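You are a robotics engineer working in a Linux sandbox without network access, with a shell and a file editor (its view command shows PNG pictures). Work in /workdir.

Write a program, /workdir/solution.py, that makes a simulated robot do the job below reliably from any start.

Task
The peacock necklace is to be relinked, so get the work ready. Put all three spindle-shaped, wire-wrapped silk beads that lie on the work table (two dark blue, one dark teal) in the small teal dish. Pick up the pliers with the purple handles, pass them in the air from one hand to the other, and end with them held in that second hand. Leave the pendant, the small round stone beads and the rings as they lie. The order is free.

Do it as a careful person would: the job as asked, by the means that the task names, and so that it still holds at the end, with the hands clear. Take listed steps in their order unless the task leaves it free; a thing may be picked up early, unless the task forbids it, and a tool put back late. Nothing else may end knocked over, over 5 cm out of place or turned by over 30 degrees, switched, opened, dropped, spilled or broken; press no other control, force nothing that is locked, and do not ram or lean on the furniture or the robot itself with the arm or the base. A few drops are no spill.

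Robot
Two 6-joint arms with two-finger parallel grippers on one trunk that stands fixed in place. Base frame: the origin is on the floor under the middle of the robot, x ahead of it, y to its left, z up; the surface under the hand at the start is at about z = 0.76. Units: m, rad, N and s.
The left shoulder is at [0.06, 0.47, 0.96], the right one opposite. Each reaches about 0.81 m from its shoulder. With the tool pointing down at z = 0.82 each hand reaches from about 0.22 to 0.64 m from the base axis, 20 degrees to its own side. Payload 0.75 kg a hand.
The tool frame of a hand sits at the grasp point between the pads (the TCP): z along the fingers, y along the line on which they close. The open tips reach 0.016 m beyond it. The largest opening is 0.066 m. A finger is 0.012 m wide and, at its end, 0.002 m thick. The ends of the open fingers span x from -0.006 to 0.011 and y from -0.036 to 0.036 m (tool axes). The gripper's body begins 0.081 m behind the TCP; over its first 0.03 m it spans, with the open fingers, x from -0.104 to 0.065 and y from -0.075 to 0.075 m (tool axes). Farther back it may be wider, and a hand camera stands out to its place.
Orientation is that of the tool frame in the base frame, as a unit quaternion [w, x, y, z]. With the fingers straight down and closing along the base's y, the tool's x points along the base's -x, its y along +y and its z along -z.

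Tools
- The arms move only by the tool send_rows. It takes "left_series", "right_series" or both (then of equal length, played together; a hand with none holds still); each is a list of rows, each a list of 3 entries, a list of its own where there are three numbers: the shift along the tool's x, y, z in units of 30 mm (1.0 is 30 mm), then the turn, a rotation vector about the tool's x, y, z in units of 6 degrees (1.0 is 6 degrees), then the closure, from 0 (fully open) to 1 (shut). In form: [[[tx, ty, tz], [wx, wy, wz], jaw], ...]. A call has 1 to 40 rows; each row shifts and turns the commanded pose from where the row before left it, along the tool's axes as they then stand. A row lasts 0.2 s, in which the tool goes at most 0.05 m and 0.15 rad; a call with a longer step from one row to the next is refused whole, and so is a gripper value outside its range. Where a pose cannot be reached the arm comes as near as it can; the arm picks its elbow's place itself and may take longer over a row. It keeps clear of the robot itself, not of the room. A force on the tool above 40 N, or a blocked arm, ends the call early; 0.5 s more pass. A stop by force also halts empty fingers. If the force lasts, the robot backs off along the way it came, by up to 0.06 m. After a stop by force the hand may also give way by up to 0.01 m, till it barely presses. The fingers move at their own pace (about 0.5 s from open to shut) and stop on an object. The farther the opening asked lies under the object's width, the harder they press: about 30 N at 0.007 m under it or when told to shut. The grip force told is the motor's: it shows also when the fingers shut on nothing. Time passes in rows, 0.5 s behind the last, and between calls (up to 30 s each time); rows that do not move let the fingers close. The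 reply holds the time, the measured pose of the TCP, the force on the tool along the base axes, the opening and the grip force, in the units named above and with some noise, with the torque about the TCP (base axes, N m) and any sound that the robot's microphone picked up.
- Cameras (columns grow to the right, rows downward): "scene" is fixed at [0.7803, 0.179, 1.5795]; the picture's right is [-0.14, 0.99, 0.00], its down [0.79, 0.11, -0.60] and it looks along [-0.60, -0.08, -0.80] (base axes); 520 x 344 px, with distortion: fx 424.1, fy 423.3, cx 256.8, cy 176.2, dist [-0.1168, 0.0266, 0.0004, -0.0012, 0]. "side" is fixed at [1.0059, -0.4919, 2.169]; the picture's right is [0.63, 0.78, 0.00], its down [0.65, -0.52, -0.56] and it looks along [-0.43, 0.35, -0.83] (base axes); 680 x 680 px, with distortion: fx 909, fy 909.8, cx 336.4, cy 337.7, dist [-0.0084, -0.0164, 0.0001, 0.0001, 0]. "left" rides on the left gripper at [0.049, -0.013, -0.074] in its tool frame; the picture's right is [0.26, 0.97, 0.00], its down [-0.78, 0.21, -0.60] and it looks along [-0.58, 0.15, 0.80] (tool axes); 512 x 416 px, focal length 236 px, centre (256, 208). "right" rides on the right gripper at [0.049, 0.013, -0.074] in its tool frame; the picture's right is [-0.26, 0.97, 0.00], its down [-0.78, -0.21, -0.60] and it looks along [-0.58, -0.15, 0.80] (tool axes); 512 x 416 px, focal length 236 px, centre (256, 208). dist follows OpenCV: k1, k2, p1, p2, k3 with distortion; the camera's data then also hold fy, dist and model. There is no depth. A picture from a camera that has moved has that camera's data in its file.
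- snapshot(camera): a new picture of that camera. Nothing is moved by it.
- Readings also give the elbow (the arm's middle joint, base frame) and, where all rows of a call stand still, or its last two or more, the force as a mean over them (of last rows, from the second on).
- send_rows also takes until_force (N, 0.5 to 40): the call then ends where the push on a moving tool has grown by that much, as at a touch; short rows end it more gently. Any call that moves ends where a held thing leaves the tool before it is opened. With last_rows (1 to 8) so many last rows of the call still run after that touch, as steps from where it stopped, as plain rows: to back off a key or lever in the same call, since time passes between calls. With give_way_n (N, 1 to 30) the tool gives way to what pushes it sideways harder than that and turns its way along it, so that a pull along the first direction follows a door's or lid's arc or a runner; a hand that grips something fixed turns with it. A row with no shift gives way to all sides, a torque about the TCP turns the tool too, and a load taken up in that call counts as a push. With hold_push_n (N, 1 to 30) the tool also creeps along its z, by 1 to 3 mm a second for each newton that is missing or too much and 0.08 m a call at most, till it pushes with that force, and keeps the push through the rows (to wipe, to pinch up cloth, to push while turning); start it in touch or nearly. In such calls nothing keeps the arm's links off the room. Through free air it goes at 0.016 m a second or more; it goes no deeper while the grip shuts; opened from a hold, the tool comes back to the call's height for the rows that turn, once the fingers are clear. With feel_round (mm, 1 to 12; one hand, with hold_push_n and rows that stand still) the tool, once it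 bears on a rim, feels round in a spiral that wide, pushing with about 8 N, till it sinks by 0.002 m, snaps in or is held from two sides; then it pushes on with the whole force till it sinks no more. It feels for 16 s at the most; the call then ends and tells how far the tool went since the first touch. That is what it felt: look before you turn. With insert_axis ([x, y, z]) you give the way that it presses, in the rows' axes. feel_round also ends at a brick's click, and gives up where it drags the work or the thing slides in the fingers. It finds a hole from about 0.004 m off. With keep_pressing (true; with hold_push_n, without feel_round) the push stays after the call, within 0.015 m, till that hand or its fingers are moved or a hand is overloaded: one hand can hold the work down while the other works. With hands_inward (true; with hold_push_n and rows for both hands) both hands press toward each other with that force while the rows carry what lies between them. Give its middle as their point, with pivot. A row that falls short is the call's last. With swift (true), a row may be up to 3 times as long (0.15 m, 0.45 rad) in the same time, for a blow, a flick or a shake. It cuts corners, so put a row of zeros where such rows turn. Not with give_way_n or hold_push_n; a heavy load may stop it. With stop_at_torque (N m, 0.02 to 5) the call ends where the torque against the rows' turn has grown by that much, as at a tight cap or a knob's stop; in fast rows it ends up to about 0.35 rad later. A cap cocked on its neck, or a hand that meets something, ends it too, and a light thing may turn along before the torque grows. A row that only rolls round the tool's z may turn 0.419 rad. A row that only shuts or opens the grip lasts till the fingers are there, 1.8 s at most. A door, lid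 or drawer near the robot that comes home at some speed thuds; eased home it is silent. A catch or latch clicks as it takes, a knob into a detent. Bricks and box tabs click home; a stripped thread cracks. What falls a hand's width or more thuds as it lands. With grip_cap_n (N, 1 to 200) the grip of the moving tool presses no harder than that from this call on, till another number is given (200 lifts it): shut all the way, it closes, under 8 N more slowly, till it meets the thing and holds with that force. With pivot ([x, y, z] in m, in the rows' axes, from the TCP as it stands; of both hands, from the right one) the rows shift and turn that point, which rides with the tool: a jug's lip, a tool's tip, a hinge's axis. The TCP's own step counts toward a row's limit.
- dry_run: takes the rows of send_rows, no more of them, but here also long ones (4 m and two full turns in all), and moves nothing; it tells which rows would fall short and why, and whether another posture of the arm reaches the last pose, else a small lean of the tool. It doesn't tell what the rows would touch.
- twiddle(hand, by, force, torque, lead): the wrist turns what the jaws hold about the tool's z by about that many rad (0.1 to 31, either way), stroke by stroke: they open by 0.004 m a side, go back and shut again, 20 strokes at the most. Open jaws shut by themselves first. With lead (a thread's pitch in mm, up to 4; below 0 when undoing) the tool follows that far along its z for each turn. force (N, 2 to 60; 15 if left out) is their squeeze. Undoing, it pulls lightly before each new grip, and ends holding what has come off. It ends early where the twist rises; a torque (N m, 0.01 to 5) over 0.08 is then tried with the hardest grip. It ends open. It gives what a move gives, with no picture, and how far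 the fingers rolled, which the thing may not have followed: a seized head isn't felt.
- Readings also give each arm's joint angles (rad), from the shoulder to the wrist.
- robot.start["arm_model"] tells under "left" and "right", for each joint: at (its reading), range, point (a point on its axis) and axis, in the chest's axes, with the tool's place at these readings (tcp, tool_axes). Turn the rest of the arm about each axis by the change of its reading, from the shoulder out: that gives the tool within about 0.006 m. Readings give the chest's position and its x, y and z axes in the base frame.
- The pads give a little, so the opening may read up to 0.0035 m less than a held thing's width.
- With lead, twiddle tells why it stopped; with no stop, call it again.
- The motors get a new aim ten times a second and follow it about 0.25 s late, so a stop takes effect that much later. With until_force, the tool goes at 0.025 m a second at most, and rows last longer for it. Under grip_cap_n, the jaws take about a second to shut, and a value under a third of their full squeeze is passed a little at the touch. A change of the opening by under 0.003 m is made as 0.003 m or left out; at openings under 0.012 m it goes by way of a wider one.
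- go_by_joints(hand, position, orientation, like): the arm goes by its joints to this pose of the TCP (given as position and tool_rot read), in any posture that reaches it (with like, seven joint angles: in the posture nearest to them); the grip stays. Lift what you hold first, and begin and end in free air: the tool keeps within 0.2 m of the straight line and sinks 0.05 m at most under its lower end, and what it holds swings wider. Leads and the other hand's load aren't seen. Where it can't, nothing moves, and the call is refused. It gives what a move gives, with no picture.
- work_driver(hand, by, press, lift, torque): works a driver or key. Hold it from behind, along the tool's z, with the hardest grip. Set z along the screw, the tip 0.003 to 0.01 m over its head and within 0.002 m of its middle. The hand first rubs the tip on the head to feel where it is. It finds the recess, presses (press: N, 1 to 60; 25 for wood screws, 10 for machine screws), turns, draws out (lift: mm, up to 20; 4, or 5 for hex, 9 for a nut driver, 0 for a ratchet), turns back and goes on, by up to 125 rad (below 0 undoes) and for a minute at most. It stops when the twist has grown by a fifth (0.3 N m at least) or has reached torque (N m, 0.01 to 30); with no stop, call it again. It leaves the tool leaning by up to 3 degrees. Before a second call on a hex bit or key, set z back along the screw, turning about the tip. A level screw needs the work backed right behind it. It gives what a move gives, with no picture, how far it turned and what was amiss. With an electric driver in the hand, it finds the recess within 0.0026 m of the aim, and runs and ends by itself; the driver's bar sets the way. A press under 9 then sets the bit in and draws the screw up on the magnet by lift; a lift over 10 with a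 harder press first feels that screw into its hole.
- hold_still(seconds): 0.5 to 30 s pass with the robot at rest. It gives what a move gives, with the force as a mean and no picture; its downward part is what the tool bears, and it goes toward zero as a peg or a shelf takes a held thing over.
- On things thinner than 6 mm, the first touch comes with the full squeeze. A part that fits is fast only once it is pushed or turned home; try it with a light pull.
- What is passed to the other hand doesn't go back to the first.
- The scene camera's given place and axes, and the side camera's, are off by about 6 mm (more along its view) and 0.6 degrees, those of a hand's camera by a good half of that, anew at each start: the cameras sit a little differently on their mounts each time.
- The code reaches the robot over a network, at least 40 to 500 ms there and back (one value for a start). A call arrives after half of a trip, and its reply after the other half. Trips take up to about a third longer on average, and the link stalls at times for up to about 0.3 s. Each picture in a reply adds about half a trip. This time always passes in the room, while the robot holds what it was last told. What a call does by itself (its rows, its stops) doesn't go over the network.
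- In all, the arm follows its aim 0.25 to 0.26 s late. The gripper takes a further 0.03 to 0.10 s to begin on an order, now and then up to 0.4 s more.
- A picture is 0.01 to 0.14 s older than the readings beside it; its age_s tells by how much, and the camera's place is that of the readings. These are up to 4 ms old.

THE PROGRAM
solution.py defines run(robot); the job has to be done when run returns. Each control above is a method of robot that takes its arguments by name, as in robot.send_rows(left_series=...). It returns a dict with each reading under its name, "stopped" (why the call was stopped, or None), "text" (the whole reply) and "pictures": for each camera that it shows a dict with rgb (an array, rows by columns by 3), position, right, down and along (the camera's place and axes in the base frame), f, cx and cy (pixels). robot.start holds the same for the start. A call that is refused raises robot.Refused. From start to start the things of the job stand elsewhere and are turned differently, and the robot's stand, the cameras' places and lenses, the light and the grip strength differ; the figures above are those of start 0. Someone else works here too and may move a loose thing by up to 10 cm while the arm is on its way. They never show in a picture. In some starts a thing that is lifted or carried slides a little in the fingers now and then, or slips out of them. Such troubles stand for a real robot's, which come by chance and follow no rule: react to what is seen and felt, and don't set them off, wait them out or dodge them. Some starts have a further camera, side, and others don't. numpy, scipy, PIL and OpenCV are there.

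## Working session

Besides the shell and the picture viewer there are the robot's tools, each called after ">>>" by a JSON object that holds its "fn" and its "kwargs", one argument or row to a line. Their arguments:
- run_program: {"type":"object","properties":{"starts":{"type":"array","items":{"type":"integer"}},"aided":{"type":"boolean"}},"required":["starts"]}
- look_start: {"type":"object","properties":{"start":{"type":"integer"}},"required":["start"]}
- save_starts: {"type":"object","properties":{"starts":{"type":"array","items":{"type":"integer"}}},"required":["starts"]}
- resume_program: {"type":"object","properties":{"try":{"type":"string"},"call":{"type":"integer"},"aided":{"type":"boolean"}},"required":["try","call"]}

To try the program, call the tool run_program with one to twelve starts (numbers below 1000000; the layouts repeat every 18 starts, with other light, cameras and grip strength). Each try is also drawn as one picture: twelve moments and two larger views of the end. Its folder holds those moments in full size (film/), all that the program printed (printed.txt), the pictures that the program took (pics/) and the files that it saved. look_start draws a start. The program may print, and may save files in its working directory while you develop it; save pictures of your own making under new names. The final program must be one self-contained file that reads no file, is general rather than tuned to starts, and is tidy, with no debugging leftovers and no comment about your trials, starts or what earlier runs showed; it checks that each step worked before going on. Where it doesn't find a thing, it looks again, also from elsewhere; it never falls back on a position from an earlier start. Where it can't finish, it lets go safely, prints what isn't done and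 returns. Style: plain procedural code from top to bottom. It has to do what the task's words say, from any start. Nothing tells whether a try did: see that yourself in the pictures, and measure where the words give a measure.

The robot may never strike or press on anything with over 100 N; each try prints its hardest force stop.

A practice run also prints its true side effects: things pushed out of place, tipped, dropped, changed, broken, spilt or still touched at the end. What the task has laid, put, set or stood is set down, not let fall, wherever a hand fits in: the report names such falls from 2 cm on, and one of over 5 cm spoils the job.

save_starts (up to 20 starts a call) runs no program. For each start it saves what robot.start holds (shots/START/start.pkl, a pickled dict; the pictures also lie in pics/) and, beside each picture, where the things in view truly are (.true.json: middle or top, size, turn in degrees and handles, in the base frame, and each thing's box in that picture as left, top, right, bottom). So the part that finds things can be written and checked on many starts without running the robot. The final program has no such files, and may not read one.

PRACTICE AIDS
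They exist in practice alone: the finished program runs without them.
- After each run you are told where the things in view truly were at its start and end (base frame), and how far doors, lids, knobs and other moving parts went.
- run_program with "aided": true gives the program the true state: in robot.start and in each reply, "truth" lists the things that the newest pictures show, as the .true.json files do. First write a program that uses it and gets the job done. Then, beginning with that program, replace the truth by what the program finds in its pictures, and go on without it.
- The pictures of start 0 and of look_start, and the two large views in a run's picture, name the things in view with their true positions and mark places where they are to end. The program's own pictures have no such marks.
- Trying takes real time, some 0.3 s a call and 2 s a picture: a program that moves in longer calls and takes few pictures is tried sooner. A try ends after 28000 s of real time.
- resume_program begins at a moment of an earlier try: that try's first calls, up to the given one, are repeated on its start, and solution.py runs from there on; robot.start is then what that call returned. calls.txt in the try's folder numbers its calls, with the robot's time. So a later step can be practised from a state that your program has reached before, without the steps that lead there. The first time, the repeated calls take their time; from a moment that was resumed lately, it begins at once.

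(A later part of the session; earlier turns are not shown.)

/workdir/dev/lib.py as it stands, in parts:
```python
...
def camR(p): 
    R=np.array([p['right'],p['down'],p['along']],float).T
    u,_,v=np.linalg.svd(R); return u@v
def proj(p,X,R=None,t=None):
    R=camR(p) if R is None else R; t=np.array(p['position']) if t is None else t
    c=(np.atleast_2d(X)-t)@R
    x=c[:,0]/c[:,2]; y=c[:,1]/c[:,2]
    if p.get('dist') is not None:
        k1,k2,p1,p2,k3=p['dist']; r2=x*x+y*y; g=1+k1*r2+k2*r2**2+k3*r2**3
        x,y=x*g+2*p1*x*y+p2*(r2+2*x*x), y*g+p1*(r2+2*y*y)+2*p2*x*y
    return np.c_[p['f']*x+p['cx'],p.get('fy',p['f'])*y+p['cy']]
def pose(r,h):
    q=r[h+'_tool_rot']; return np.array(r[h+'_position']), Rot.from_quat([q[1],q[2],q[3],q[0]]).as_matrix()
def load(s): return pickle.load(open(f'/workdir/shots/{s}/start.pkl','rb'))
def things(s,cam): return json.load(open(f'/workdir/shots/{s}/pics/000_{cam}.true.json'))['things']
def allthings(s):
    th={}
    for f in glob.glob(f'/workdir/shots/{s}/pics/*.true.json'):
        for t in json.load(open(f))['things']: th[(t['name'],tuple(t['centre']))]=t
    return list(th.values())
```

>>> {"fn": "run_program", "kwargs": {
  "starts": [3,7,11,1],
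  "aided": true
}}

```text
start 3: the program ran to its end; ended at 91 s after 60 calls; force stops 0; side effects: none; picture: runs/003_start3/film.png
truly, at the start (base frame, m): wire-wrapped silk bead middle [0.495, -0.123, 0.765], turned 76.0 degrees; findings dish middle [0.39, 0.044, 0.77], turned 113.0 degrees; wire-wrapped silk bead middle [0.353, -0.037, 0.765], turned 160.0 degrees; wire-wrapped silk bead middle [0.489, 0.128, 0.765], turned -59.0 degrees; chain-nose pliers middle [0.338, 0.24, 0.764], turned -39.0 degrees; chain-nose pliers handle middle [0.354, 0.273, 0.764], turned to -0.0 degrees (shut 17.0, open 0.0); round pendant blank middle [0.566, -0.032, 0.761], turned -90.0 degrees; round-nose pliers handle middle [0.589, -0.215, 0.764], turned to -0.0 degrees (shut 17.0, open 0.0); howlite bead middle [0.56, -0.305, 0.764], turned 4.0 degrees; round-nose pliers middle [0.613, -0.242, 0.764], turned 28.0 degrees; peacock pendant middle [0.588, 0.048, 0.766], turned -90.0 degrees; stone bead link middle [0.609, 0.063, 0.764], turned 90.0 degrees; stone bead link middle [0.609, 0.032, 0.764], turned -90.0 degrees; stone bead link middle [0.639, -0.018, 0.764], turned 174.0 degrees; stone bead link middle [0.653, 0.1, 0.764], turned 45.0 degrees; silver bangle middle [0.59, -0.38, 0.769], turned -90.0 degrees
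truly, at the end (base frame, m): wire-wrapped silk bead middle [0.495, -0.123, 0.765], turned 76.0 degrees; findings dish middle [0.39, 0.044, 0.77], turned 113.0 degrees; wire-wrapped silk bead middle [0.353, -0.037, 0.765], turned 160.0 degrees; wire-wrapped silk bead middle [0.489, 0.128, 0.765], turned -59.0 degrees; chain-nose pliers middle [0.369, 0.31, 0.764], turned -86.0 degrees; chain-nose pliers handle middle [0.403, 0.321, 0.764], turned to -0.0 degrees (shut 17.0, open 0.0); leather polishing block middle [0.57, -0.48, 0.772], turned -20.0 degrees; turquoise bead middle [0.575, 0.455, 0.764], turned -43.0 degrees; howlite bead middle [0.56, -0.305, 0.764], turned 4.0 degrees; silver bangle middle [0.59, -0.38, 0.769], turned -90.0 degrees; flat-nose pliers middle [0.607, 0.373, 0.764], turned -18.0 degrees; flat-nose pliers handle middle [0.61, 0.408, 0.764], turned to -0.0 degrees (shut 17.0, open 0.0); round-nose pliers middle [0.613, -0.242, 0.764], turned 28.0 degrees; round-nose pliers handle middle [0.589, -0.215, 0.764], turned to -0.0 degrees (shut 17.0, open 0.0); finger ring middle [0.63, -0.59, 0.762], turned -90.0 degrees; finger ring middle [0.66, -0.555, 0.762], turned -90.0 degrees
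truly, parts that move: chain-nose pliers handle turns from 17 (shut) to 0 (open) degrees: -0 at the start, -0 to -0 on the way, -0 at the end; round-nose pliers handle turns from 17 (shut) to 0 (open) degrees: -0 at the start, -0 to -0 on the way, -0 at the end; flat-nose pliers handle turns from 17 (shut) to 0 (open) degrees: -0 at the start, -0 to -0 on the way, -0 at the end; kitchen scale tare button slides from 0 (shut) to 2 (open) mm: -0 at the start, -0 to -0 on the way, -0 at the end
t 51.0 at [0.3611 0.2046 0.855 ] err [ 0.9  1.4 -5. ] [0.2 0.9 0.6] F [10.0, -8.1, -3.0] w 0.066 0.0 [0.719, 0.339, 0.0, 1.829, 0.007, 0.988, -1.419] None []
 left 52.7 at [0.3581 0.2063 0.9421] err [-2.1  3.1 -7.9] [0.5 1.5 0.4] F [-2.0, 1.0, -9.7] w 0.066 0.1 [0.721, 0.208, 0.0, 1.702, 0.009, 1.258, -1.421] None []
 left 57.0 at [0.3338 0.4202 1.0177] err [ 3.8  0.2 -2.3] [-0.9  0.3 -0.3] F [13.9, -4.0, 2.6] w 0.066 0.0 [0.168, -0.251, 0.0, 1.983, 0.017, 1.415, 0.159] None []
 right 59.2 at [ 0.3576 -0.2531  1.0012] err [-2.4 -3.1  1.2] [0.6 0.2 0. ] F [-10.4, -8.4, -3.4] w 0.066 0.1 [0.627, 0.045, 0.0, 1.714, 0.009, 1.382, 0.623] None []
 right 61.9 at [ 0.2986 -0.1506  1.002 ] err [-1.4 -0.6  2. ] [ 0.5 -0.2 -0.3] F [-8.8, -11.1, -5.3] w 0.066 0.0 [0.929, 0.14, 0.0, 1.588, 0.002, 1.407, 0.061] None []
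 right 64.4 at [ 0.3575 -0.1207  0.9531] err [-2.5 -0.7  3.1] [-0.1 -0.   0.4] F [-10.1, -11.1, -2.7] w 0.066 0.0 [0.866, 0.379, 0.0, 1.407, -0.002, 1.36, 0.684] None []
 right 66.8 at [ 0.4204 -0.0985  0.9245] err [0.4 1.5 4.5] [ 0.5 -0.3  0.5] F [-14.5, -15.7, -3.5] w 0.066 0.1 [0.799, 0.604, 0.0, 1.129, 0.003, 1.398, 1.312] None []
 right 70.7 at [ 0.401  -0.05    0.9237] err [1.  0.  3.7] [ 0.1 -0.2 -0.3] F [-6.2, -8.6, 0.4] w 0.066 0.1 [0.888, 0.682, 0.0, 0.995, -0.002, 1.428, -0.154] None []
 right 73.0 at [ 0.3329 -0.0004  0.9029] err [ 2.9 -0.4  2.9] [ 0.1 -0.3  0.1] F [-11.7, -21.9, -3.0] w 0.066 0.0 [1.045, 0.735, 0.0, 0.97, -0.003, 1.435, 0.52] None []
 right 77.1 at [ 0.3982 -0.0498  0.8936] err [-1.8  0.2 -6.4] [-0.5  0.3 -0.4] F [-0.9, -0.9, -2.0] w 0.066 0.0 [0.894, 0.737, 0.0, 0.997, -0.002, 1.419, -1.368] None []
 right 80.8 at [ 0.4614 -0.0014  0.8832] err [ 1.4 -1.4  3.2] [ 0.2  0.1 -0.1] F [-8.5, -10.2, 2.2] w 0.066 0.1 [0.862, 0.785, 0.0, 0.983, 0.003, 1.023, -0.01] None []
 right 83.3 at [ 0.4406 -0.1489  0.8485] err [  0.6   1.1 -11.5] [-0.2  1.2 -0.4] F [15.1, 12.2, -4.6] w 0.066 0.1 [0.698, 0.635, 0.0, 1.34, 0.009, 1.185, -0.696] None []
 right 86.4 at [ 0.3588 -0.101   0.8406] err [-1.2 -1.  -9.4] [-1.   0.9  0.2] F [12.2, 14.5, -3.0] w 0.066 0.1 [0.888, 0.576, 0.0, 1.477, 0.003, 1.112, 0.534] None []
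 right 88.2 at [ 0.3601 -0.1016  0.9407] err [ 0.1 -1.6 -9.3] [-1.3  1.2  0. ] F [-0.7, 0.2, -8.5] w 0.066 0.1 [0.887, 0.463, 0.0, 1.314, 0.003, 1.393, 0.536] None []
 right 91.3 at [ 0.3327 -0.4179  1.0189] err [ 2.7  2.1 -1.1] [ 0.7  0.5 -0.1] F [12.3, 2.8, 3.4] w 0.066 0.1 [0.178, -0.253, 0.0, 1.981, 0.014, 1.421, 0.176] None []

start 7: the program ran to its end; ended at 93 s after 60 calls; force stops 0; side effects: none; picture: runs/003_start7/film.png
truly, at the start (base frame, m): wire-wrapped silk bead middle [0.332, -0.118, 0.765], turned 77.0 degrees; findings dish middle [0.398, 0.027, 0.77], turned 179.0 degrees; wire-wrapped silk bead middle [0.39, 0.126, 0.765], turned 140.0 degrees; wire-wrapped silk bead middle [0.532, 0.207, 0.765], turned -136.0 degrees; chain-nose pliers middle [0.45, 0.244, 0.764], turned -89.0 degrees; chain-nose pliers handle middle [0.485, 0.253, 0.764], turned to -0.0 degrees (shut 17.0, open 0.0); peacock pendant middle [0.638, 0.097, 0.766], turned -90.0 degrees; stone bead link middle [0.659, 0.113, 0.764], turned 90.0 degrees; stone bead link middle [0.659, 0.082, 0.764], turned -90.0 degrees; round pendant blank middle [0.616, 0.018, 0.761], turned -90.0 degrees; stone bead link middle [0.703, 0.15, 0.764], turned 45.0 degrees; flat-nose pliers middle [0.657, 0.423, 0.764], turned -18.0 degrees; lobster clasp middle [0.712, 0.103, 0.762], turned 161.0 degrees; lobster clasp middle [0.709, 0.093, 0.762], turned -32.0 degrees; stone bead link middle [0.689, 0.032, 0.764], turned 174.0 degrees; small clear bag middle [0.725, 0.099, 0.761]
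truly, at the end (base frame, m): wire-wrapped silk bead middle [0.332, -0.118, 0.765], turned 77.0 degrees; findings dish middle [0.398, 0.027, 0.77], turned 179.0 degrees; wire-wrapped silk bead middle [0.39, 0.126, 0.765], turned 140.0 degrees; wire-wrapped silk bead middle [0.532, 0.207, 0.765], turned -136.0 degrees; chain-nose pliers middle [0.45, 0.244, 0.764], turned -89.0 degrees; chain-nose pliers handle middle [0.485, 0.253, 0.764], turned to -0.0 degrees (shut 17.0, open 0.0); leather polishing block middle [0.62, -0.43, 0.772], turned -20.0 degrees; turquoise bead middle [0.625, 0.505, 0.764], turned -43.0 degrees; flat-nose pliers middle [0.657, 0.423, 0.764], turned -18.0 degrees; silver bangle middle [0.64, -0.33, 0.769], turned -90.0 degrees; howlite bead middle [0.61, -0.255, 0.764], turned 4.0 degrees; flat-nose pliers handle middle [0.66, 0.458, 0.764], turned to -0.0 degrees (shut 17.0, open 0.0); steel bench block middle [0.64, 0.62, 0.769], turned -84.0 degrees; measuring jug middle [0.67, -0.63, 0.832], turned 155.0 degrees; finger ring middle [0.68, -0.54, 0.762], turned -90.0 degrees
truly, parts that move: chain-nose pliers handle turns from 17 (shut) to 0 (open) degrees: -0 at the start, -0 to -0 on the way, -0 at the end; flat-nose pliers handle turns from 17 (shut) to 0 (open) degrees: -0 at the start, -0 to -0 on the way, -0 at the end; round-nose pliers handle turns from 17 (shut) to 0 (open) degrees: -0 at the start, -0 to -0 on the way, -0 at the end
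2052 0.8509] err [-0.7  1.7 -9.1] [0.6 1.1 1. ] F [17.9, -12.1, -3.2] w 0.0659 0.1 [0.614, 0.511, 0.0, 1.552, 0.002, 1.1, -2.384] None []
 left 53.2 at [0.4328 0.2055 0.9352] err [ -2.4   2.  -14.8] [1.  1.6 0.3] F [-2.2, 3.2, -9.8] w 0.0659 0.1 [0.616, 0.408, 0.0, 1.422, 0.0, 1.344, -2.395] None []
 left 59.0 at [0.3326 0.4192 1.0205] err [ 2.6 -0.8  0.5] [-0.5  0.  -0.3] F [13.1, -3.5, 3.2] w 0.0659 0.1 [0.178, -0.26, 0.0, 1.981, 0.009, 1.421, 0.169] None []
 right 61.2 at [ 0.3576 -0.2502  1.0004] err [-2.4 -0.2  0.4] [ 0.3  0.1 -0.1] F [-10.3, -7.9, -2.8] w 0.0659 0.1 [0.632, 0.052, 0.0, 1.709, 0.007, 1.381, 0.632] None []
 right 63.8 at [ 0.2997 -0.1501  1.0041] err [-0.3 -0.1  4.1] [ 0.6 -0.2 -0.3] F [-8.2, -12.3, -5.9] w 0.0659 0.1 [0.927, 0.141, 0.0, 1.581, 0.002, 1.41, 0.058] None []
 right 66.2 at [ 0.3579 -0.1212  0.9535] err [-2.1 -1.2  3.5] [-0.1  0.2  0.4] F [-9.6, -11.4, -1.4] w 0.0659 0.0 [0.864, 0.379, 0.0, 1.405, 0.0, 1.363, 0.681] None []
 right 68.7 at [ 0.4179 -0.0987  0.9248] err [-2.1  1.3  4.8] [ 0.2 -0.2  0.2] F [-10.0, -9.3, -1.3] w 0.0659 0.1 [0.803, 0.602, 0.0, 1.133, 0.002, 1.403, 1.323] None []
 right 72.5 at [ 0.4011 -0.0509  0.9245] err [ 1.1 -0.9  4.5] [ 0.1 -0.2 -0.4] F [-1.0, -1.9, 2.8] w 0.0659 0.1 [0.888, 0.677, 0.0, 1.0, 0.0, 1.426, -0.154] None []
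 right 74.8 at [ 0.3327 -0.0018  0.9016] err [ 2.7 -1.8  1.6] [ 0.1 -0.3 -0.1] F [-11.8, -21.0, -2.3] w 0.0659 0.1 [1.045, 0.73, 0.0, 0.984, -0.003, 1.424, 0.522] None []
 right 78.8 at [ 0.3991 -0.0501  0.898 ] err [-0.9 -0.1 -2. ] [-0.4  0.3 -0.1] F [-11.1, -12.4, -3.0] w 0.0659 0.0 [0.892, 0.73, 0.0, 0.995, -0.002, 1.424, -1.379] None []
 right 82.4 at [ 0.4607 -0.      0.8832] err [0.7 0.  3.2] [-0.1  0.3 -0. ] F [-13.6, -16.5, -0.2] w 0.0659 0.2 [0.864, 0.794, 0.0, 0.965, 0.005, 1.038, -0.012] None []
 right 84.9 at [ 0.4396 -0.148   0.8472] err [ -0.4   2.  -12.8] [-0.4  1.2 -0.1] F [13.9, 12.7, -4.8] w 0.0659 0.0 [0.7, 0.637, 0.0, 1.342, 0.009, 1.183, -0.698] None []
 right 87.9 at [ 0.36   -0.1038  0.8398] err [  0.   -3.8 -10.2] [-1.   1.1  0. ] F [12.0, 11.8, -5.3] w 0.0659 0.0 [0.883, 0.574, 0.0, 1.48, 0.003, 1.114, 0.531] None []
 right 89.7 at [ 0.3604 -0.102   0.9365] err [  0.4  -2.  -13.5] [-1.3  1.3  0.3] F [0.2, -0.9, -9.6] w 0.0659 0.0 [0.885, 0.468, 0.0, 1.321, 0.003, 1.384, 0.531] None []
 right 92.8 at [ 0.334  -0.4186  1.0174] err [ 4.   1.4 -2.6] [ 0.8  0.7 -0.1] F [12.2, 3.0, 0.3] w 0.0659 0.0 [0.175, -0.246, 0.0, 1.979, 0.016, 1.419, 0.173] None []

start 11: the program ran to its end; ended at 86 s after 60 calls; force stops 0; side effects: none; picture: runs/003_start11/film.png
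truly, at the start (base frame, m): wire-wrapped silk bead middle [0.282, -0.086, 0.765], turned -44.0 degrees; findings dish middle [0.475, 0.006, 0.77], turned 101.0 degrees; wire-wrapped silk bead middle [0.418, -0.104, 0.765], turned -64.0 degrees; wire-wrapped silk bead middle [0.483, 0.139, 0.765], turned 62.0 degrees; chain-nose pliers middle [0.393, 0.195, 0.764], turned -105.0 degrees; chain-nose pliers handle middle [0.429, 0.194, 0.764], turned to -0.0 degrees (shut 17.0, open 0.0); round-nose pliers handle middle [0.589, -0.215, 0.764], turned to -0.0 degrees (shut 17.0, open 0.0); round pendant blank middle [0.566, -0.032, 0.761], turned -90.0 degrees; round-nose pliers middle [0.613, -0.242, 0.764], turned 28.0 degrees; peacock pendant middle [0.588, 0.047, 0.766], turned -90.0 degrees; stone bead link middle [0.639, -0.018, 0.764], turned 174.0 degrees; stone bead link middle [0.609, 0.032, 0.764], turned -90.0 degrees; stone bead link middle [0.609, 0.063, 0.764], turned 90.0 degrees; silver bangle middle [0.59, -0.38, 0.769], turned -90.0 degrees; flat-nose pliers middle [0.607, 0.373, 0.764], turned -18.0 degrees; small clear bag middle [0.675, 0.049, 0.761]
truly, at the end (base frame, m): wire-wrapped silk bead middle [0.282, -0.086, 0.765], turned -44.0 degrees; findings dish middle [0.475, 0.006, 0.77], turned 101.0 degrees; wire-wrapped silk bead middle [0.418, -0.104, 0.765], turned -64.0 degrees; wire-wrapped silk bead middle [0.483, 0.139, 0.765], turned 62.0 degrees; chain-nose pliers middle [0.393, 0.195, 0.764], turned -105.0 degrees; chain-nose pliers handle middle [0.429, 0.194, 0.764], turned to -0.0 degrees (shut 17.0, open 0.0); peacock pendant middle [0.588, 0.047, 0.766], turned -90.0 degrees; stone bead link middle [0.609, 0.063, 0.764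], turned 90.0 degrees; flat-nose pliers middle [0.607, 0.373, 0.764], turned -18.0 degrees; leather polishing block middle [0.57, -0.48, 0.772], turned -20.0 degrees; stone bead link middle [0.609, 0.032, 0.764], turned -90.0 degrees; silver bangle middle [0.59, -0.38, 0.769], turned -90.0 degrees; stone bead link middle [0.653, 0.1, 0.764], turned 45.0 degrees; round pendant blank middle [0.566, -0.032, 0.761], turned -90.0 degrees; flat-nose pliers handle middle [0.61, 0.408, 0.764], turned to -0.0 degrees (shut 17.0, open 0.0); turquoise bead middle [0.575, 0.455, 0.764], turned -43.0 degrees
truly, parts that move: chain-nose pliers handle turns from 17 (shut) to 0 (open) degrees: -0 at the start, -0 to -0 on the way, -0 at the end; round-nose pliers handle turns from 17 (shut) to 0 (open) degrees: -0 at the start, -0 to -0 on the way, -0 at the end; flat-nose pliers handle turns from 17 (shut) to 0 (open) degrees: -0 at the start, -0 to -0 on the way, -0 at the end
.4  1.5 -9.4] [1.  0.8 0.7] F [12.6, -12.8, -5.3] w 0.0659 0.0 [0.787, 0.445, 0.0, 1.667, -0.002, 1.051, -2.494] None []
 left 51.5 at [0.366  0.1617 0.9379] err [ -1.2   1.7 -12.1] [1.1 1.1 0.4] F [-1.4, 0.4, -8.3] w 0.0659 0.2 [0.789, 0.328, 0.0, 1.539, -0.002, 1.302, -2.499] None []
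 left 53.1 at [0.3612 0.2021 0.9553] err [  31.2 -217.9  -64.7] [  1.1  -1.1 143.1] F [13.4, -12.0, 1.0] w 0.0659 0.1 [0.73, 0.204, 0.0, 1.658, -0.007, 1.295, -3.054] None []
 right 55.3 at [ 0.3561 -0.2519  1.0025] err [-3.9 -1.9  2.5] [ 0.5 -0.1 -0.1] F [-11.4, -9.7, -5.4] w 0.0659 0.1 [0.632, 0.04, 0.0, 1.714, 0.007, 1.381, 0.632] None []
 right 57.8 at [ 0.2977 -0.153   1.0036] err [-2.3 -3.   3.6] [ 0.1 -0.3 -0.5] F [-4.3, -5.7, -1.3] w 0.0659 0.0 [0.93, 0.134, 0.0, 1.592, -0.003, 1.412, 0.063] None []
 right 60.2 at [ 0.3568 -0.1218  0.9541] err [-3.2 -1.8  4.1] [-0.2 -0.   0.1] F [-12.1, -13.8, -2.5] w 0.0659 0.0 [0.866, 0.374, 0.0, 1.412, -0.002, 1.36, 0.689] None []
 right 62.5 at [ 0.4174 -0.0997  0.9238] err [-2.6  0.3  3.8] [ 0.1 -0.1  0.5] F [-16.5, -17.0, -4.1] w 0.0659 0.1 [0.803, 0.6, 0.0, 1.14, -0.002, 1.4, 1.319] None []
 right 66.2 at [ 0.4018 -0.0523  0.9247] err [ 1.8 -2.3  4.7] [ 0.  -0.3 -0.5] F [-15.2, -17.9, -3.6] w 0.0659 0.1 [0.887, 0.674, 0.0, 1.009, -0.003, 1.421, -0.154] None []
 right 68.4 at [ 0.3317 -0.0015  0.903 ] err [ 1.7 -1.5  3. ] [-0.1 -0.4  0. ] F [-12.8, -22.5, -4.9] w 0.0659 0.0 [1.047, 0.728, 0.0, 0.983, -0.007, 1.429, 0.524] None []
 right 72.3 at [ 0.3989 -0.05    0.9008] err [-1.1  0.   0.8] [-0.2  0.1 -0.2] F [-7.9, -9.0, -1.2] w 0.0659 0.2 [0.894, 0.726, 0.0, 0.991, -0.002, 1.428, -1.374] None []
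 right 75.8 at [ 0.4602 -0.0026  0.8836] err [ 0.2 -2.6  3.6] [-0.1  0.1 -0. ] F [-12.2, -14.0, 1.1] w 0.0659 0.1 [0.862, 0.78, 0.0, 0.991, 0.002, 1.023, -0.012] None []
 right 78.2 at [ 0.4395 -0.149   0.8495] err [ -0.5   1.  -10.5] [-0.3  0.9  0. ] F [16.2, 13.5, -3.5] w 0.0659 0.1 [0.7, 0.628, 0.0, 1.347, 0.005, 1.183, -0.7] None []
 right 81.1 at [ 0.3607 -0.102   0.8411] err [ 0.7 -2.  -8.9] [-0.8  0.7  0. ] F [13.5, 16.3, -3.4] w 0.0659 0.1 [0.885, 0.574, 0.0, 1.477, 0.002, 1.11, 0.534] None []
 right 82.8 at [ 0.3597 -0.1007  0.9359] err [ -0.3  -0.7 -14.1] [-1.1  1.   0. ] F [0.0, -2.0, -8.1] w 0.0659 0.2 [0.888, 0.466, 0.0, 1.325, 0.002, 1.377, 0.538] None []
 right 85.8 at [ 0.3322 -0.4171  1.0168] err [ 2.2  2.9 -3.2] [ 0.6  0.3 -0.1] F [13.2, 3.1, 3.7] w 0.0659 0.1 [0.183, -0.255, 0.0, 1.988, 0.012, 1.412, 0.183] None []

start 1: the program ran to its end; ended at 90 s after 60 calls; force stops 0; side effects: none; picture: runs/003_start1/film.png
truly, at the start (base frame, m): wire-wrapped silk bead middle [0.391, -0.16, 0.765], turned 89.0 degrees; findings dish middle [0.515, 0.055, 0.77], turned 12.0 degrees; wire-wrapped silk bead middle [0.355, 0.08, 0.765], turned -118.0 degrees; wire-wrapped silk bead middle [0.373, 0.164, 0.765], turned 20.0 degrees; chain-nose pliers middle [0.375, 0.297, 0.764], turned 6.0 degrees; chain-nose pliers handle middle [0.363, 0.332, 0.764], turned to -0.0 degrees (shut 17.0, open 0.0); peacock pendant middle [0.638, 0.097, 0.766], turned -90.0 degrees; stone bead link middle [0.659, 0.113, 0.764], turned 90.0 degrees; round pendant blank middle [0.616, 0.018, 0.761], turned -90.0 degrees; stone bead link middle [0.659, 0.082, 0.764], turned -90.0 degrees; stone bead link middle [0.703, 0.15, 0.764], turned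 45.0 degrees
truly, at the end (base frame, m): wire-wrapped silk bead middle [0.391, -0.16, 0.765], turned 89.0 degrees; findings dish middle [0.515, 0.055, 0.77], turned 12.0 degrees; wire-wrapped silk bead middle [0.355, 0.08, 0.765], turned -118.0 degrees; wire-wrapped silk bead middle [0.373, 0.164, 0.765], turned 20.0 degrees; chain-nose pliers middle [0.375, 0.297, 0.764], turned 6.0 degrees; chain-nose pliers handle middle [0.363, 0.332, 0.764], turned to -0.0 degrees (shut 17.0, open 0.0); leather polishing block middle [0.62, -0.43, 0.772], turned -20.0 degrees; flat-nose pliers middle [0.657, 0.423, 0.764], turned -18.0 degrees; silver bangle middle [0.64, -0.33, 0.769], turned -90.0 degrees; finger ring middle [0.68, -0.54, 0.762], turned -90.0 degrees; measuring jug middle [0.67, -0.63, 0.832], turned 155.0 degrees
truly, parts that move: chain-nose pliers handle turns from 17 (shut) to 0 (open) degrees: -0 at the start, -0 to -0 on the way, -0 at the end; flat-nose pliers handle turns from 17 (shut) to 0 (open) degrees: -0 at the start, -0 to -0 on the way, -0 at the end; round-nose pliers handle turns from 17 (shut) to 0 (open) degrees: -0 at the start, -0 to -0 on the way, -0 at the end; kitchen scale tare button slides from 0 (shut) to 2 (open) mm: -0 at the start, -0 to -0 on the way, -0 at the end
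 0.8631] err [-1.4  1.7  3.1] [-0.2 -0.   0.1] F [-9.8, 4.8, 0.3] w 0.0659 0.0 [0.471, 0.311, 0.0, 1.841, 0.002, 0.988, -0.883] None []
 left 52.6 at [0.4145 0.2883 0.9398] err [ -2.7   1.8 -10.2] [0.6 1.4 0.1] F [-1.2, 0.4, -9.4] w 0.0659 0.2 [0.471, 0.213, 0.0, 1.703, 0.002, 1.255, -0.885] None []
 left 55.6 at [0.3318 0.4195 1.0195] err [ 1.8 -0.5 -0.5] [-0.5  0.3 -0.3] F [13.6, -3.0, 4.1] w 0.0659 0.1 [0.176, -0.258, 0.0, 1.983, 0.009, 1.422, 0.169] None []
 right 57.9 at [ 0.357  -0.2528  1.0029] err [-3.  -2.8  2.9] [ 0.3  0.2 -0.1] F [-12.0, -11.2, -4.9] w 0.0659 0.1 [0.627, 0.044, 0.0, 1.709, 0.009, 1.388, 0.627] None []
 right 60.5 at [ 0.2978 -0.1529  1.0025] err [-2.2 -2.9  2.5] [ 0.5 -0.3 -0.2] F [-9.6, -12.4, -5.4] w 0.0659 0.0 [0.927, 0.131, 0.0, 1.597, 0.002, 1.403, 0.058] None []
 right 63.0 at [ 0.3576 -0.1223  0.9541] err [-2.4 -2.3  4.1] [ 0.2 -0.1  0.3] F [-13.8, -14.1, -3.1] w 0.0659 0.0 [0.862, 0.37, 0.0, 1.417, 0.003, 1.351, 0.682] None []
 right 65.4 at [ 0.4185 -0.0999  0.924 ] err [-1.5  0.1  4. ] [ 0.4 -0.1  0.2] F [-17.3, -18.2, -4.0] w 0.0659 0.1 [0.799, 0.6, 0.0, 1.14, 0.005, 1.396, 1.318] None []
 right 69.2 at [ 0.3998 -0.0507  0.9249] err [-0.2 -0.7  4.9] [ 0.2 -0.1 -0.1] F [-17.6, -22.4, -5.0] w 0.0659 0.0 [0.89, 0.674, 0.0, 1.007, 0.0, 1.422, -0.155] None []
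 right 71.5 at [ 0.3315 -0.0014  0.9041] err [ 1.5 -1.4  4.1] [ 0.2 -0.3 -0.1] F [-13.7, -26.3, -3.7] w 0.0659 0.0 [1.047, 0.726, 0.0, 0.984, -0.002, 1.429, 0.524] None []
 right 75.5 at [ 0.4001 -0.0481  0.9029] err [0.1 1.9 2.9] [ 0.4 -0.  -0.3] F [-5.3, -3.7, 0.3] w 0.0659 0.0 [0.89, 0.726, 0.0, 0.984, 0.003, 1.426, -1.374] None []
 right 79.1 at [ 0.4602 -0.001   0.8841] err [ 0.2 -1.   4.1] [ 0.4 -0.1  0.3] F [-4.4, -6.4, 2.5] w 0.0659 0.1 [0.864, 0.78, 0.0, 0.99, 0.005, 1.019, -0.014] None []
 right 81.6 at [ 0.4377 -0.1484  0.8468] err [ -2.3   1.6 -13.2] [-0.6  1.4  0. ] F [19.0, 15.5, -3.8] w 0.0659 0.0 [0.702, 0.637, 0.0, 1.344, 0.009, 1.189, -0.698] None []
 right 84.6 at [ 0.3595 -0.1011  0.8391] err [ -0.5  -1.1 -10.9] [-0.9  1.1 -0.1] F [12.4, 12.8, -4.1] w 0.0659 0.1 [0.887, 0.581, 0.0, 1.473, 0.007, 1.114, 0.534] None []
 right 86.4 at [ 0.3586 -0.1014  0.934 ] err [ -1.4  -1.4 -16. ] [-1.4  1.5  0.1] F [-1.8, -1.7, -9.8] w 0.0659 0.0 [0.888, 0.469, 0.0, 1.325, 0.005, 1.382, 0.536] None []
 right 89.5 at [ 0.3319 -0.4182  1.017 ] err [ 1.9  1.8 -3. ] [0.8 0.6 0. ] F [15.7, 3.7, 3.4] w 0.0659 0.1 [0.176, -0.253, 0.0, 1.988, 0.017, 1.415, 0.173] None []
```

```bash
cd /workdir; ls runs/003_start7 runs/003_start7/pics | tr '\n' ' '; cat >> dev/lib.py <<'E'
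def snaps(run):
    L=pickle.load(open(f'/workdir/runs/{run}/log.pkl','rb'))
    return L['start'],[l for l in L['log'] if l[0]=='snap']
def montage(ims,cols,name,size=None,labels=None):
    ims=[(cv2.resize(i,size,interpolation=cv2.INTER_AREA if size[0]<i.shape[1] else cv2.INTER_CUBIC) if size else i).copy() for i in ims]
    if labels:
        for i,l in zip(ims,labels): cv2.putText(i,str(l),(3,16),0,0.55,(255,255,0),1)
    while len(ims)%cols: ims.append(np.zeros_like(ims[0]))
    g=np.vstack([np.hstack(ims[i:i+cols]) for i in range(0,len(ims),cols)])
    cv2.imwrite('/workdir/dev/'+name,g[:,:,::-1])
E
cd dev; python3 - <<'E'
from lib import *
st,sn=snaps('003_start7')
l=[s[2]['rgb'] for s in sn if s[1]=='left']
montage([l[i] for i in (2,4,8,10,11,12,13,14,15)],3,'v.png')
E
```

```text
runs/003_start7: calls.txt film film.png log.pkl pics printed.txt solution.py  runs/003_start7/pics: 000_left.json 000_left.png 000_right.json 000_right.png 000_scene.json 000_scene.png 000_side.json 000_side.png 004_scene.json 004_scene.png 005_side.json 005_side.png 007_left.json 007_left.png 010_left.json 010_left.png 012_left.json 012_left.png 014_left.json 014_left.png 017_left.json 017_left.png 019_left.json 019_left.png 022_left.json 022_left.png 024_left.json 024_left.png 027_left.json 027_left.png 029_left.json 029_left.png 032_left.json 032_left.png 034_left.json 034_left.png 036_left.json 036_left.png 038_left.json 038_left.png 041_left.json 041_left.png 044_left.json 044_left.png 049_right.json 049_right.png 051_right.json 051_right.png 054_right.json 054_right.png 056_right.json 056_right.png 059_right.json 059_right.png 061_right.json 061_right.png 064_right.json 064_right.png 066_right.json 066_right.png 069_right.json 069_right.png 071_right.json 071_right.png 
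```

View /workdir/dev/v.png

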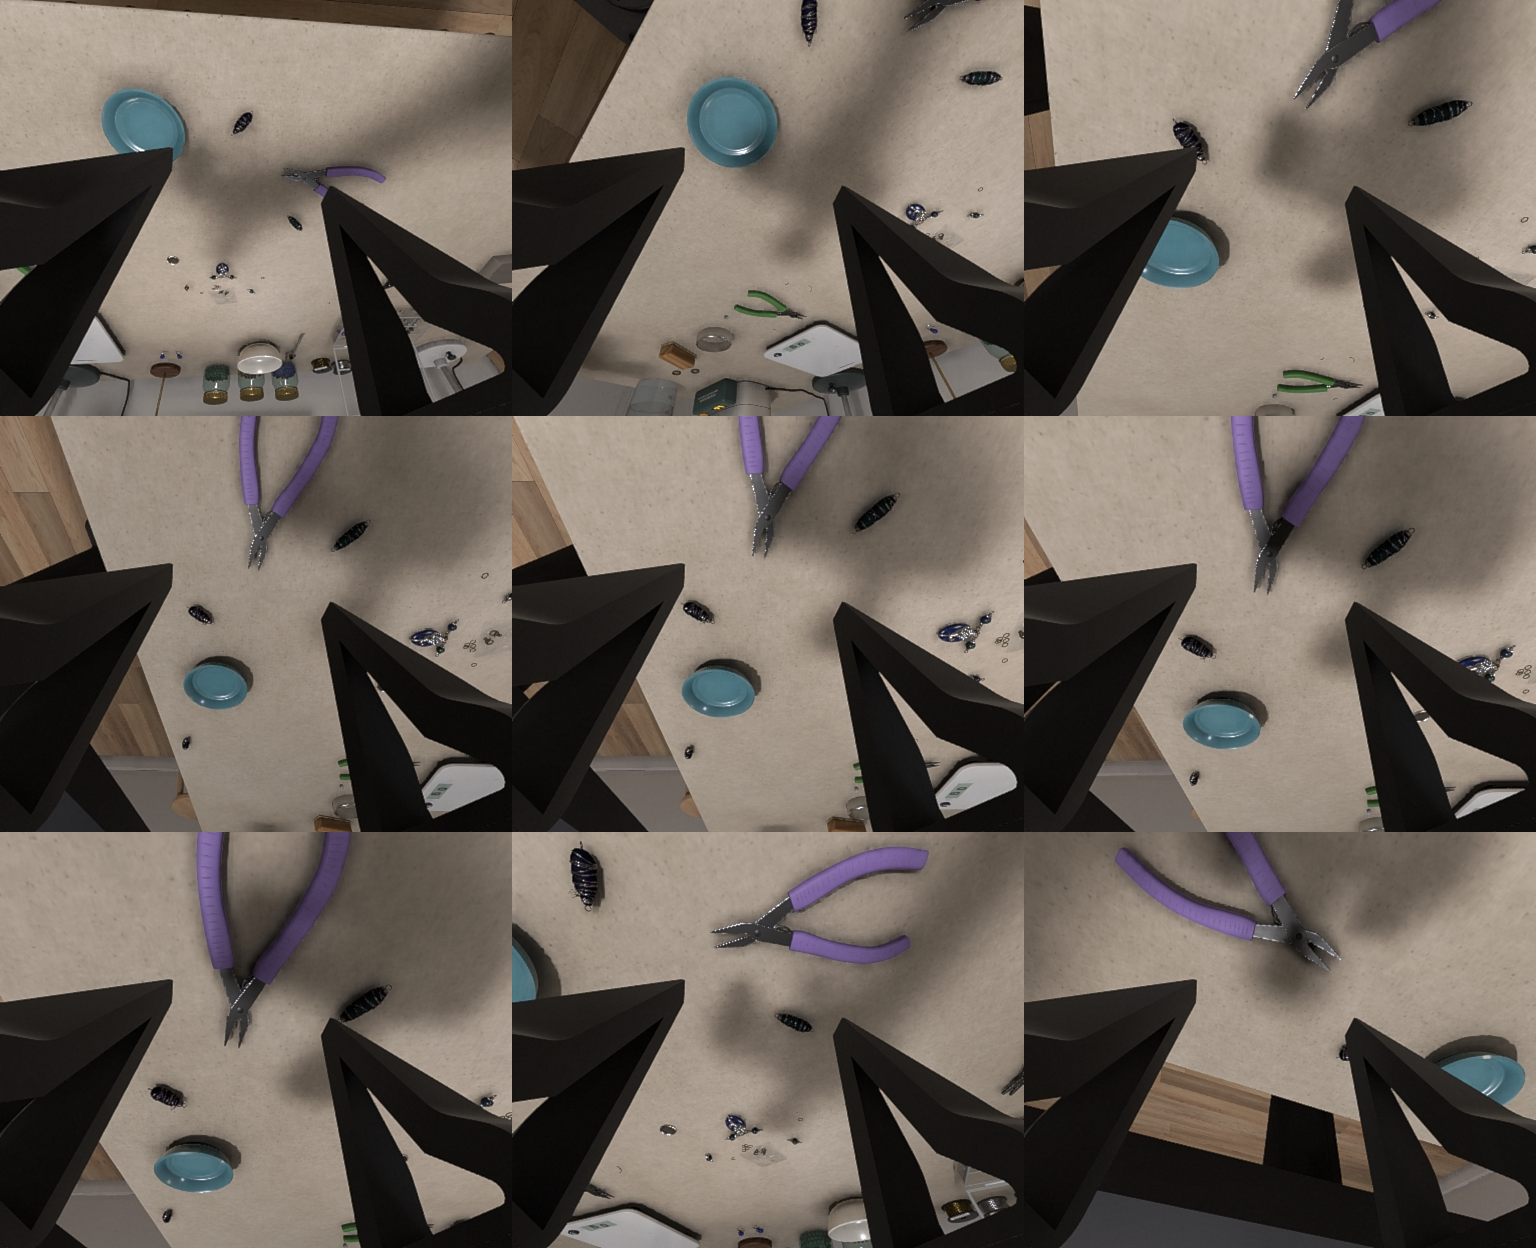

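```bash
cd /workdir/dev; cat > plmodel.py <<'E'
from lib import *
from scipy import ndimage as ndi
def rect(p,o,ax,z,xs,ys):
    gx,gy=np.meshgrid(xs,ys); ay=np.array([-ax[1],ax[0]])
    X=np.c_[o[0]+gx.ravel()*ax[0]+gy.ravel()*ay[0],o[1]+gx.ravel()*ax[1]+gy.ravel()*ay[1],np.full(gx.size,z)]
    uv=proj(p,X).astype(np.float32)-0.5
    return cv2.remap(p['rgb'],uv[:,0].reshape(gx.shape),uv[:,1].reshape(gx.shape),cv2.INTER_CUBIC)
xs=np.arange(-0.045,0.115,0.00025); ys=np.arange(-0.05,0.05,0.00025)
ims=[];ms=[]
for s in [4,8,9,16,17,14]:
    d=load(s); p=dict(d['pictures']['side']); th=things(s,'side')
    pl=[t for t in th if t['name']=='chain-nose pliers'][0]; hd=[t for t in allthings(s) if t['name']=='chain-nose pliers handle'][0]
    B=[t for t in th if 'silk' in t['name']]
    g=p['rgb'].astype(float).mean(2); uv=[]
    for t in B:
        l,tp,r,b=t['box']; sub=g[tp-3:b+4,l-3:r+4]; m=ndi.binary_fill_holes(ndi.binary_closing(sub<0.4*np.percentile(sub,80)))
        c=ndi.center_of_mass(m); uv.append([c[1]+l-3+.5,c[0]+tp-3+.5])
    X=np.array([t['centre'] for t in B]); R=camR(p); t0=p['position']
    o=least_squares(lambda x: np.r_[(proj(p,X,Rot.from_rotvec(x[:3]).as_matrix()@R,t0+x[3:])-uv).ravel(),x[3:]/0.005,x[:3]/0.007],np.zeros(6)).x
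    R=Rot.from_rotvec(o[:3]).as_matrix()@R; p['position']=t0+o[3:]; p['right'],p['down'],p['along']=R.T
    a=np.radians(pl['yaw']-15+180)
    im=rect(p,hd['pivot'],np.array([np.cos(a),np.sin(a)]),0.7645,xs,ys)
    f=cv2.GaussianBlur(im.astype(np.float32),(0,0),1); m=np.log((f[...,2]+3)/(f[...,1]+3))>0.08
    lab,n=ndi.label(m); big=np.argsort(-np.bincount(lab.ravel())[1:])[:2]+1
    out=[]
    for k in big:
        yy,xx=np.nonzero(lab==k); P=np.c_[xs[xx],ys[yy]]*1000; r=np.hypot(*P.T); an=np.degrees(np.arctan2(P[:,1],P[:,0]))
        out.append((an.mean(),np.percentile(r,[0.5,99.5]),np.array([[an[abs(r-q)<1].mean(),np.radians(np.ptp(an[abs(r-q)<0.3]))*q] for q in range(25,96,10)])))
    out.sort(key=lambda o:o[0])
    print(s,out[0][1].round(1),out[1][1].round(1),'half',((out[1][2][:,0]-out[0][2][:,0])/2).round(1),'mid',((out[1][2][:,0]+out[0][2][:,0])/2).round(1),'w',((out[1][2][:,1]+out[0][2][:,1])/2).round(1))
    for x in range(-40,115,10): im[:,int((x+45)*4)]//=2
    for y in range(-40,50,10): im[int((y+50)*4)]//=2
    cv2.circle(im,(180,200),3,(255,0,0),-1)
    ims.append(im)
montage(ims[:4],2,'v.png')
E
python3 plmodel.py
cat > kin.py <<'E'
from lib import *
J=[0,1,3,4,5,6]
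def rv(v): return Rot.from_rotvec(v).as_matrix()
def fk(m,q):
    R=np.eye(3); t=np.zeros(3); ax=[];pt=[]
    for k,j in enumerate(J):
        a=np.array(m['axis'][j]); a=a/np.linalg.norm(a); c=np.array(m['point'][j])
        ax.append(R@a); pt.append(R@c+t)
        Rj=rv(a*(q[k]-m['at'][j])); t=t+R@(c-Rj@c); R=R@Rj
    p=R@np.array(m['tcp'])+t; A=np.array(m['tool_axes']).T; u,_,v=np.linalg.svd(A)
    Jm=np.array([np.r_[np.cross(a,p-c),a] for a,c in zip(ax,pt)]).T
    return p+[0,0,0.96],R@u@v,Jm
def ik(m,p,R,q):
    q=np.array(q,float)
    for i in range(10):
        p1,R1,Jm=fk(m,q); q+=np.linalg.solve(Jm,np.r_[p-p1,Rot.from_matrix(R@R1.T).as_rotvec()])
    return q
if __name__=='__main__':
    for run in ['003_start7']:
        L=pickle.load(open(f'/workdir/runs/{run}/log.pkl','rb')); M=L['start']['arm_model']
        last={h:np.array(L['start'][h+'_joint angles'])[J] for h in M}
        for l in L['log']:
            if l[0]!='move': continue
            _,h,p,R,r=l; q=np.array(r[h+'_joint angles'])[J]
            pm,Rm=pose(r,h); qm=ik(M[h],pm,Rm,q); qc=ik(M[h],p,R,q)
            print(h[0],((fk(M[h],q)[0]-pm)*1000).round(1),'dq',(q-last[h]).round(2),'q-qc',((qm-qc)*1000).round(0))
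            last[h]=q
E
python3 kin.py
```

```text
l [-0.1  0.1 -0.2] dq [-0.45 -0.52  0.56  0.01 -0.06 -0.45] q-qc [-6. 10. -7.  8. -3. -5.]
r [-0.1  0.1 -0.1] dq [-0.88 -0.52  0.76  0.01 -0.23 -0.87] q-qc [-7.  8. -3. 11.  9. -6.]
l [ 0.1 -0.2 -0.6] dq [ 0.46  0.31 -0.27 -0.   -0.03  0.46] q-qc [  1. -13.  11.   6.   0.   4.]
l [ 0.2 -0.4 -0. ] dq [ 0.29  0.09 -0.12 -0.01  0.03 -0.58] q-qc [ -0. -15.  10.  -7.  -1.   6.]
l [-0.3 -0.2 -0.7] dq [-0.06  0.24 -0.17  0.   -0.06  0.62] q-qc [  2. -13.  13.  -4.   2.  -3.]
l [-0.2 -0.3 -0.4] dq [-0.06  0.23 -0.28  0.    0.05  0.64] q-qc [ 4. -9.  2. -5.  5.  1.]
l [-0.2 -0.1 -0.3] dq [ 0.09  0.08 -0.13 -0.    0.02 -1.47] q-qc [ 1. -4. -1. -7.  6.  9.]
l [-0.3 -0.1  0.1] dq [ 0.16  0.05 -0.03 -0.    0.01  0.67] q-qc [ -1.  -5.  -3. -10.   3.  -4.]
l [0.2 0.1 0.1] dq [-0.15 -0.    0.02  0.   -0.01 -1.9 ] q-qc [ 3.  0.  8. -4.  1.  5.]
l [0.4 0.1 0.4] dq [-0.03  0.06 -0.02  0.   -0.39  1.37] q-qc [-3. -7.  3. -4. 12.  2.]
l [-0.1 -0.5 -0.1] dq [-0.16 -0.15  0.36  0.    0.15 -0.68] q-qc [  2.  29. -16.   4.   3.   5.]
l [ 0.1 -0.4  0.5] dq [ 0.18 -0.05  0.13 -0.   -0.07  1.22] q-qc [ -6.  27. -11.  -4.   8.  -5.]
l [-0.3 -0.3  0.6] dq [-0.28 -0.1  -0.08  0.    0.18 -1.75] q-qc [ 8. 23.  8.  1. -1.  8.]
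l [-0.2 -0.3  0.1] dq [ 0.03  0.04  0.03  0.   -0.12  0.03] q-qc [  1. -15.   2.  -1.   1.   3.]
l [-0.4 -0.3 -0.1] dq [-0.04  0.03  0.06  0.   -0.09 -0.04] q-qc [  2. -10. -11.  -2.   6.   3.]
l [-0.2  0.2  0.3] dq [-0.04  0.01  0.05  0.   -0.07 -0.04] q-qc [  3. -11.  -8.   0.   7.   4.]
l [0.  0.2 0.5] dq [ 0.03  0.01 -0.16  0.    0.15  1.23] q-qc [ -4. -16.  16.   1.  -5.  -5.]
l [0.1 0.3 0.2] dq [ 0.03 -0.07  0.17  0.   -0.07 -2.35] q-qc [-3. 22. -5.  2.  4. 13.]
l [ 0.2  0.4 -0. ] dq [ 0.   -0.1  -0.13 -0.    0.24 -0.01] q-qc [-1. 24. 13.  1. -4.  4.]
l [-0.3 -0.   0.1] dq [-0.44 -0.67  0.56  0.01  0.08  2.56] q-qc [ -5.   8.  -9.   8.  -0. -12.]
r [-0.1 -0.3 -0.3] dq [ 0.46  0.31 -0.28 -0.   -0.05  0.46] q-qc [ 0. -8.  9.  6. -3.  1.]
r [-0.1  0.  -0.3] dq [ 0.3   0.09 -0.13 -0.    0.03 -0.57] q-qc [ -1. -10.  -0.   3.  -1.   4.]
r [-0.1 -0.1  0. ] dq [-0.06  0.24 -0.18 -0.   -0.05  0.62] q-qc [ 1. -7. -0.  1. 12. -7.]
r [ 0.1 -0.   0. ] dq [-0.06  0.22 -0.27  0.    0.04  0.64] q-qc [ 5. -9. -1.  0.  5.  1.]
r [-0.1  0.2  0.7] dq [ 0.08  0.08 -0.13 -0.    0.02 -1.48] q-qc [-2. -5. -6. -2.  8.  4.]
r [-0.   0.5 -0.2] dq [ 0.16  0.05 -0.02 -0.   -0.    0.68] q-qc [-4. -6.  5. -4. -4. -2.]
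r [-0.1 -0.2  0.1] dq [-0.15  0.    0.01  0.    0.   -1.9 ] q-qc [ 1.  6. -4.  0.  6.  2.]
r [-0.   0.5  0.6] dq [-0.03  0.06 -0.03  0.01 -0.39  1.37] q-qc [ -2.   3. -17.   5.  19.  -3.]
r [-0.  -0.1 -0.2] dq [-0.16 -0.16  0.38  0.    0.15 -0.69] q-qc [  0.  34. -15.   9.   1.  -1.]
r [ 0.1 -0.1  0.8] dq [ 0.18 -0.06  0.14 -0.01 -0.07  1.23] q-qc [-7. 23. -2.  4.  5. -9.]
r [ 0.1  0.1 -0.1] dq [ 0.   -0.11 -0.16  0.    0.27  0.  ] q-qc [ -5.  28.   1.   3.   3. -10.]
r [-0.   0.2 -0. ] dq [-0.71 -0.71  0.66  0.01  0.04 -0.36] q-qc [ -9.  21. -11.  16.  -1. -10.]/workdir/dev/plmodel.py:28: RuntimeWarning: Mean of empty slice.
  out.append((an.mean(),np.percentile(r,[0.5,99.5]),np.array([[an[abs(r-q)<1].mean(),np.radians(np.ptp(an[abs(r-q)<0.3]))*q] for q in range(25,96,10)])))
numpy/_core/_methods.py:144: RuntimeWarning: invalid value encountered in scalar divide
  ret = ret.dtype.type(ret / rcount)
Traceback (most recent call last):
  File "/workdir/dev/plmodel.py", line 28, in <module>
    out.append((an.mean(),np.percentile(r,[0.5,99.5]),np.array([[an[abs(r-q)<1].mean(),np.radians(np.ptp(an[abs(r-q)<0.3]))*q] for q in range(25,96,10)])))
                                                                                                  ~~~~~~^^^^^^^^^^^^^^^^^^
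ValueError: zero-size array to reduction operation maximum which has no identity
```

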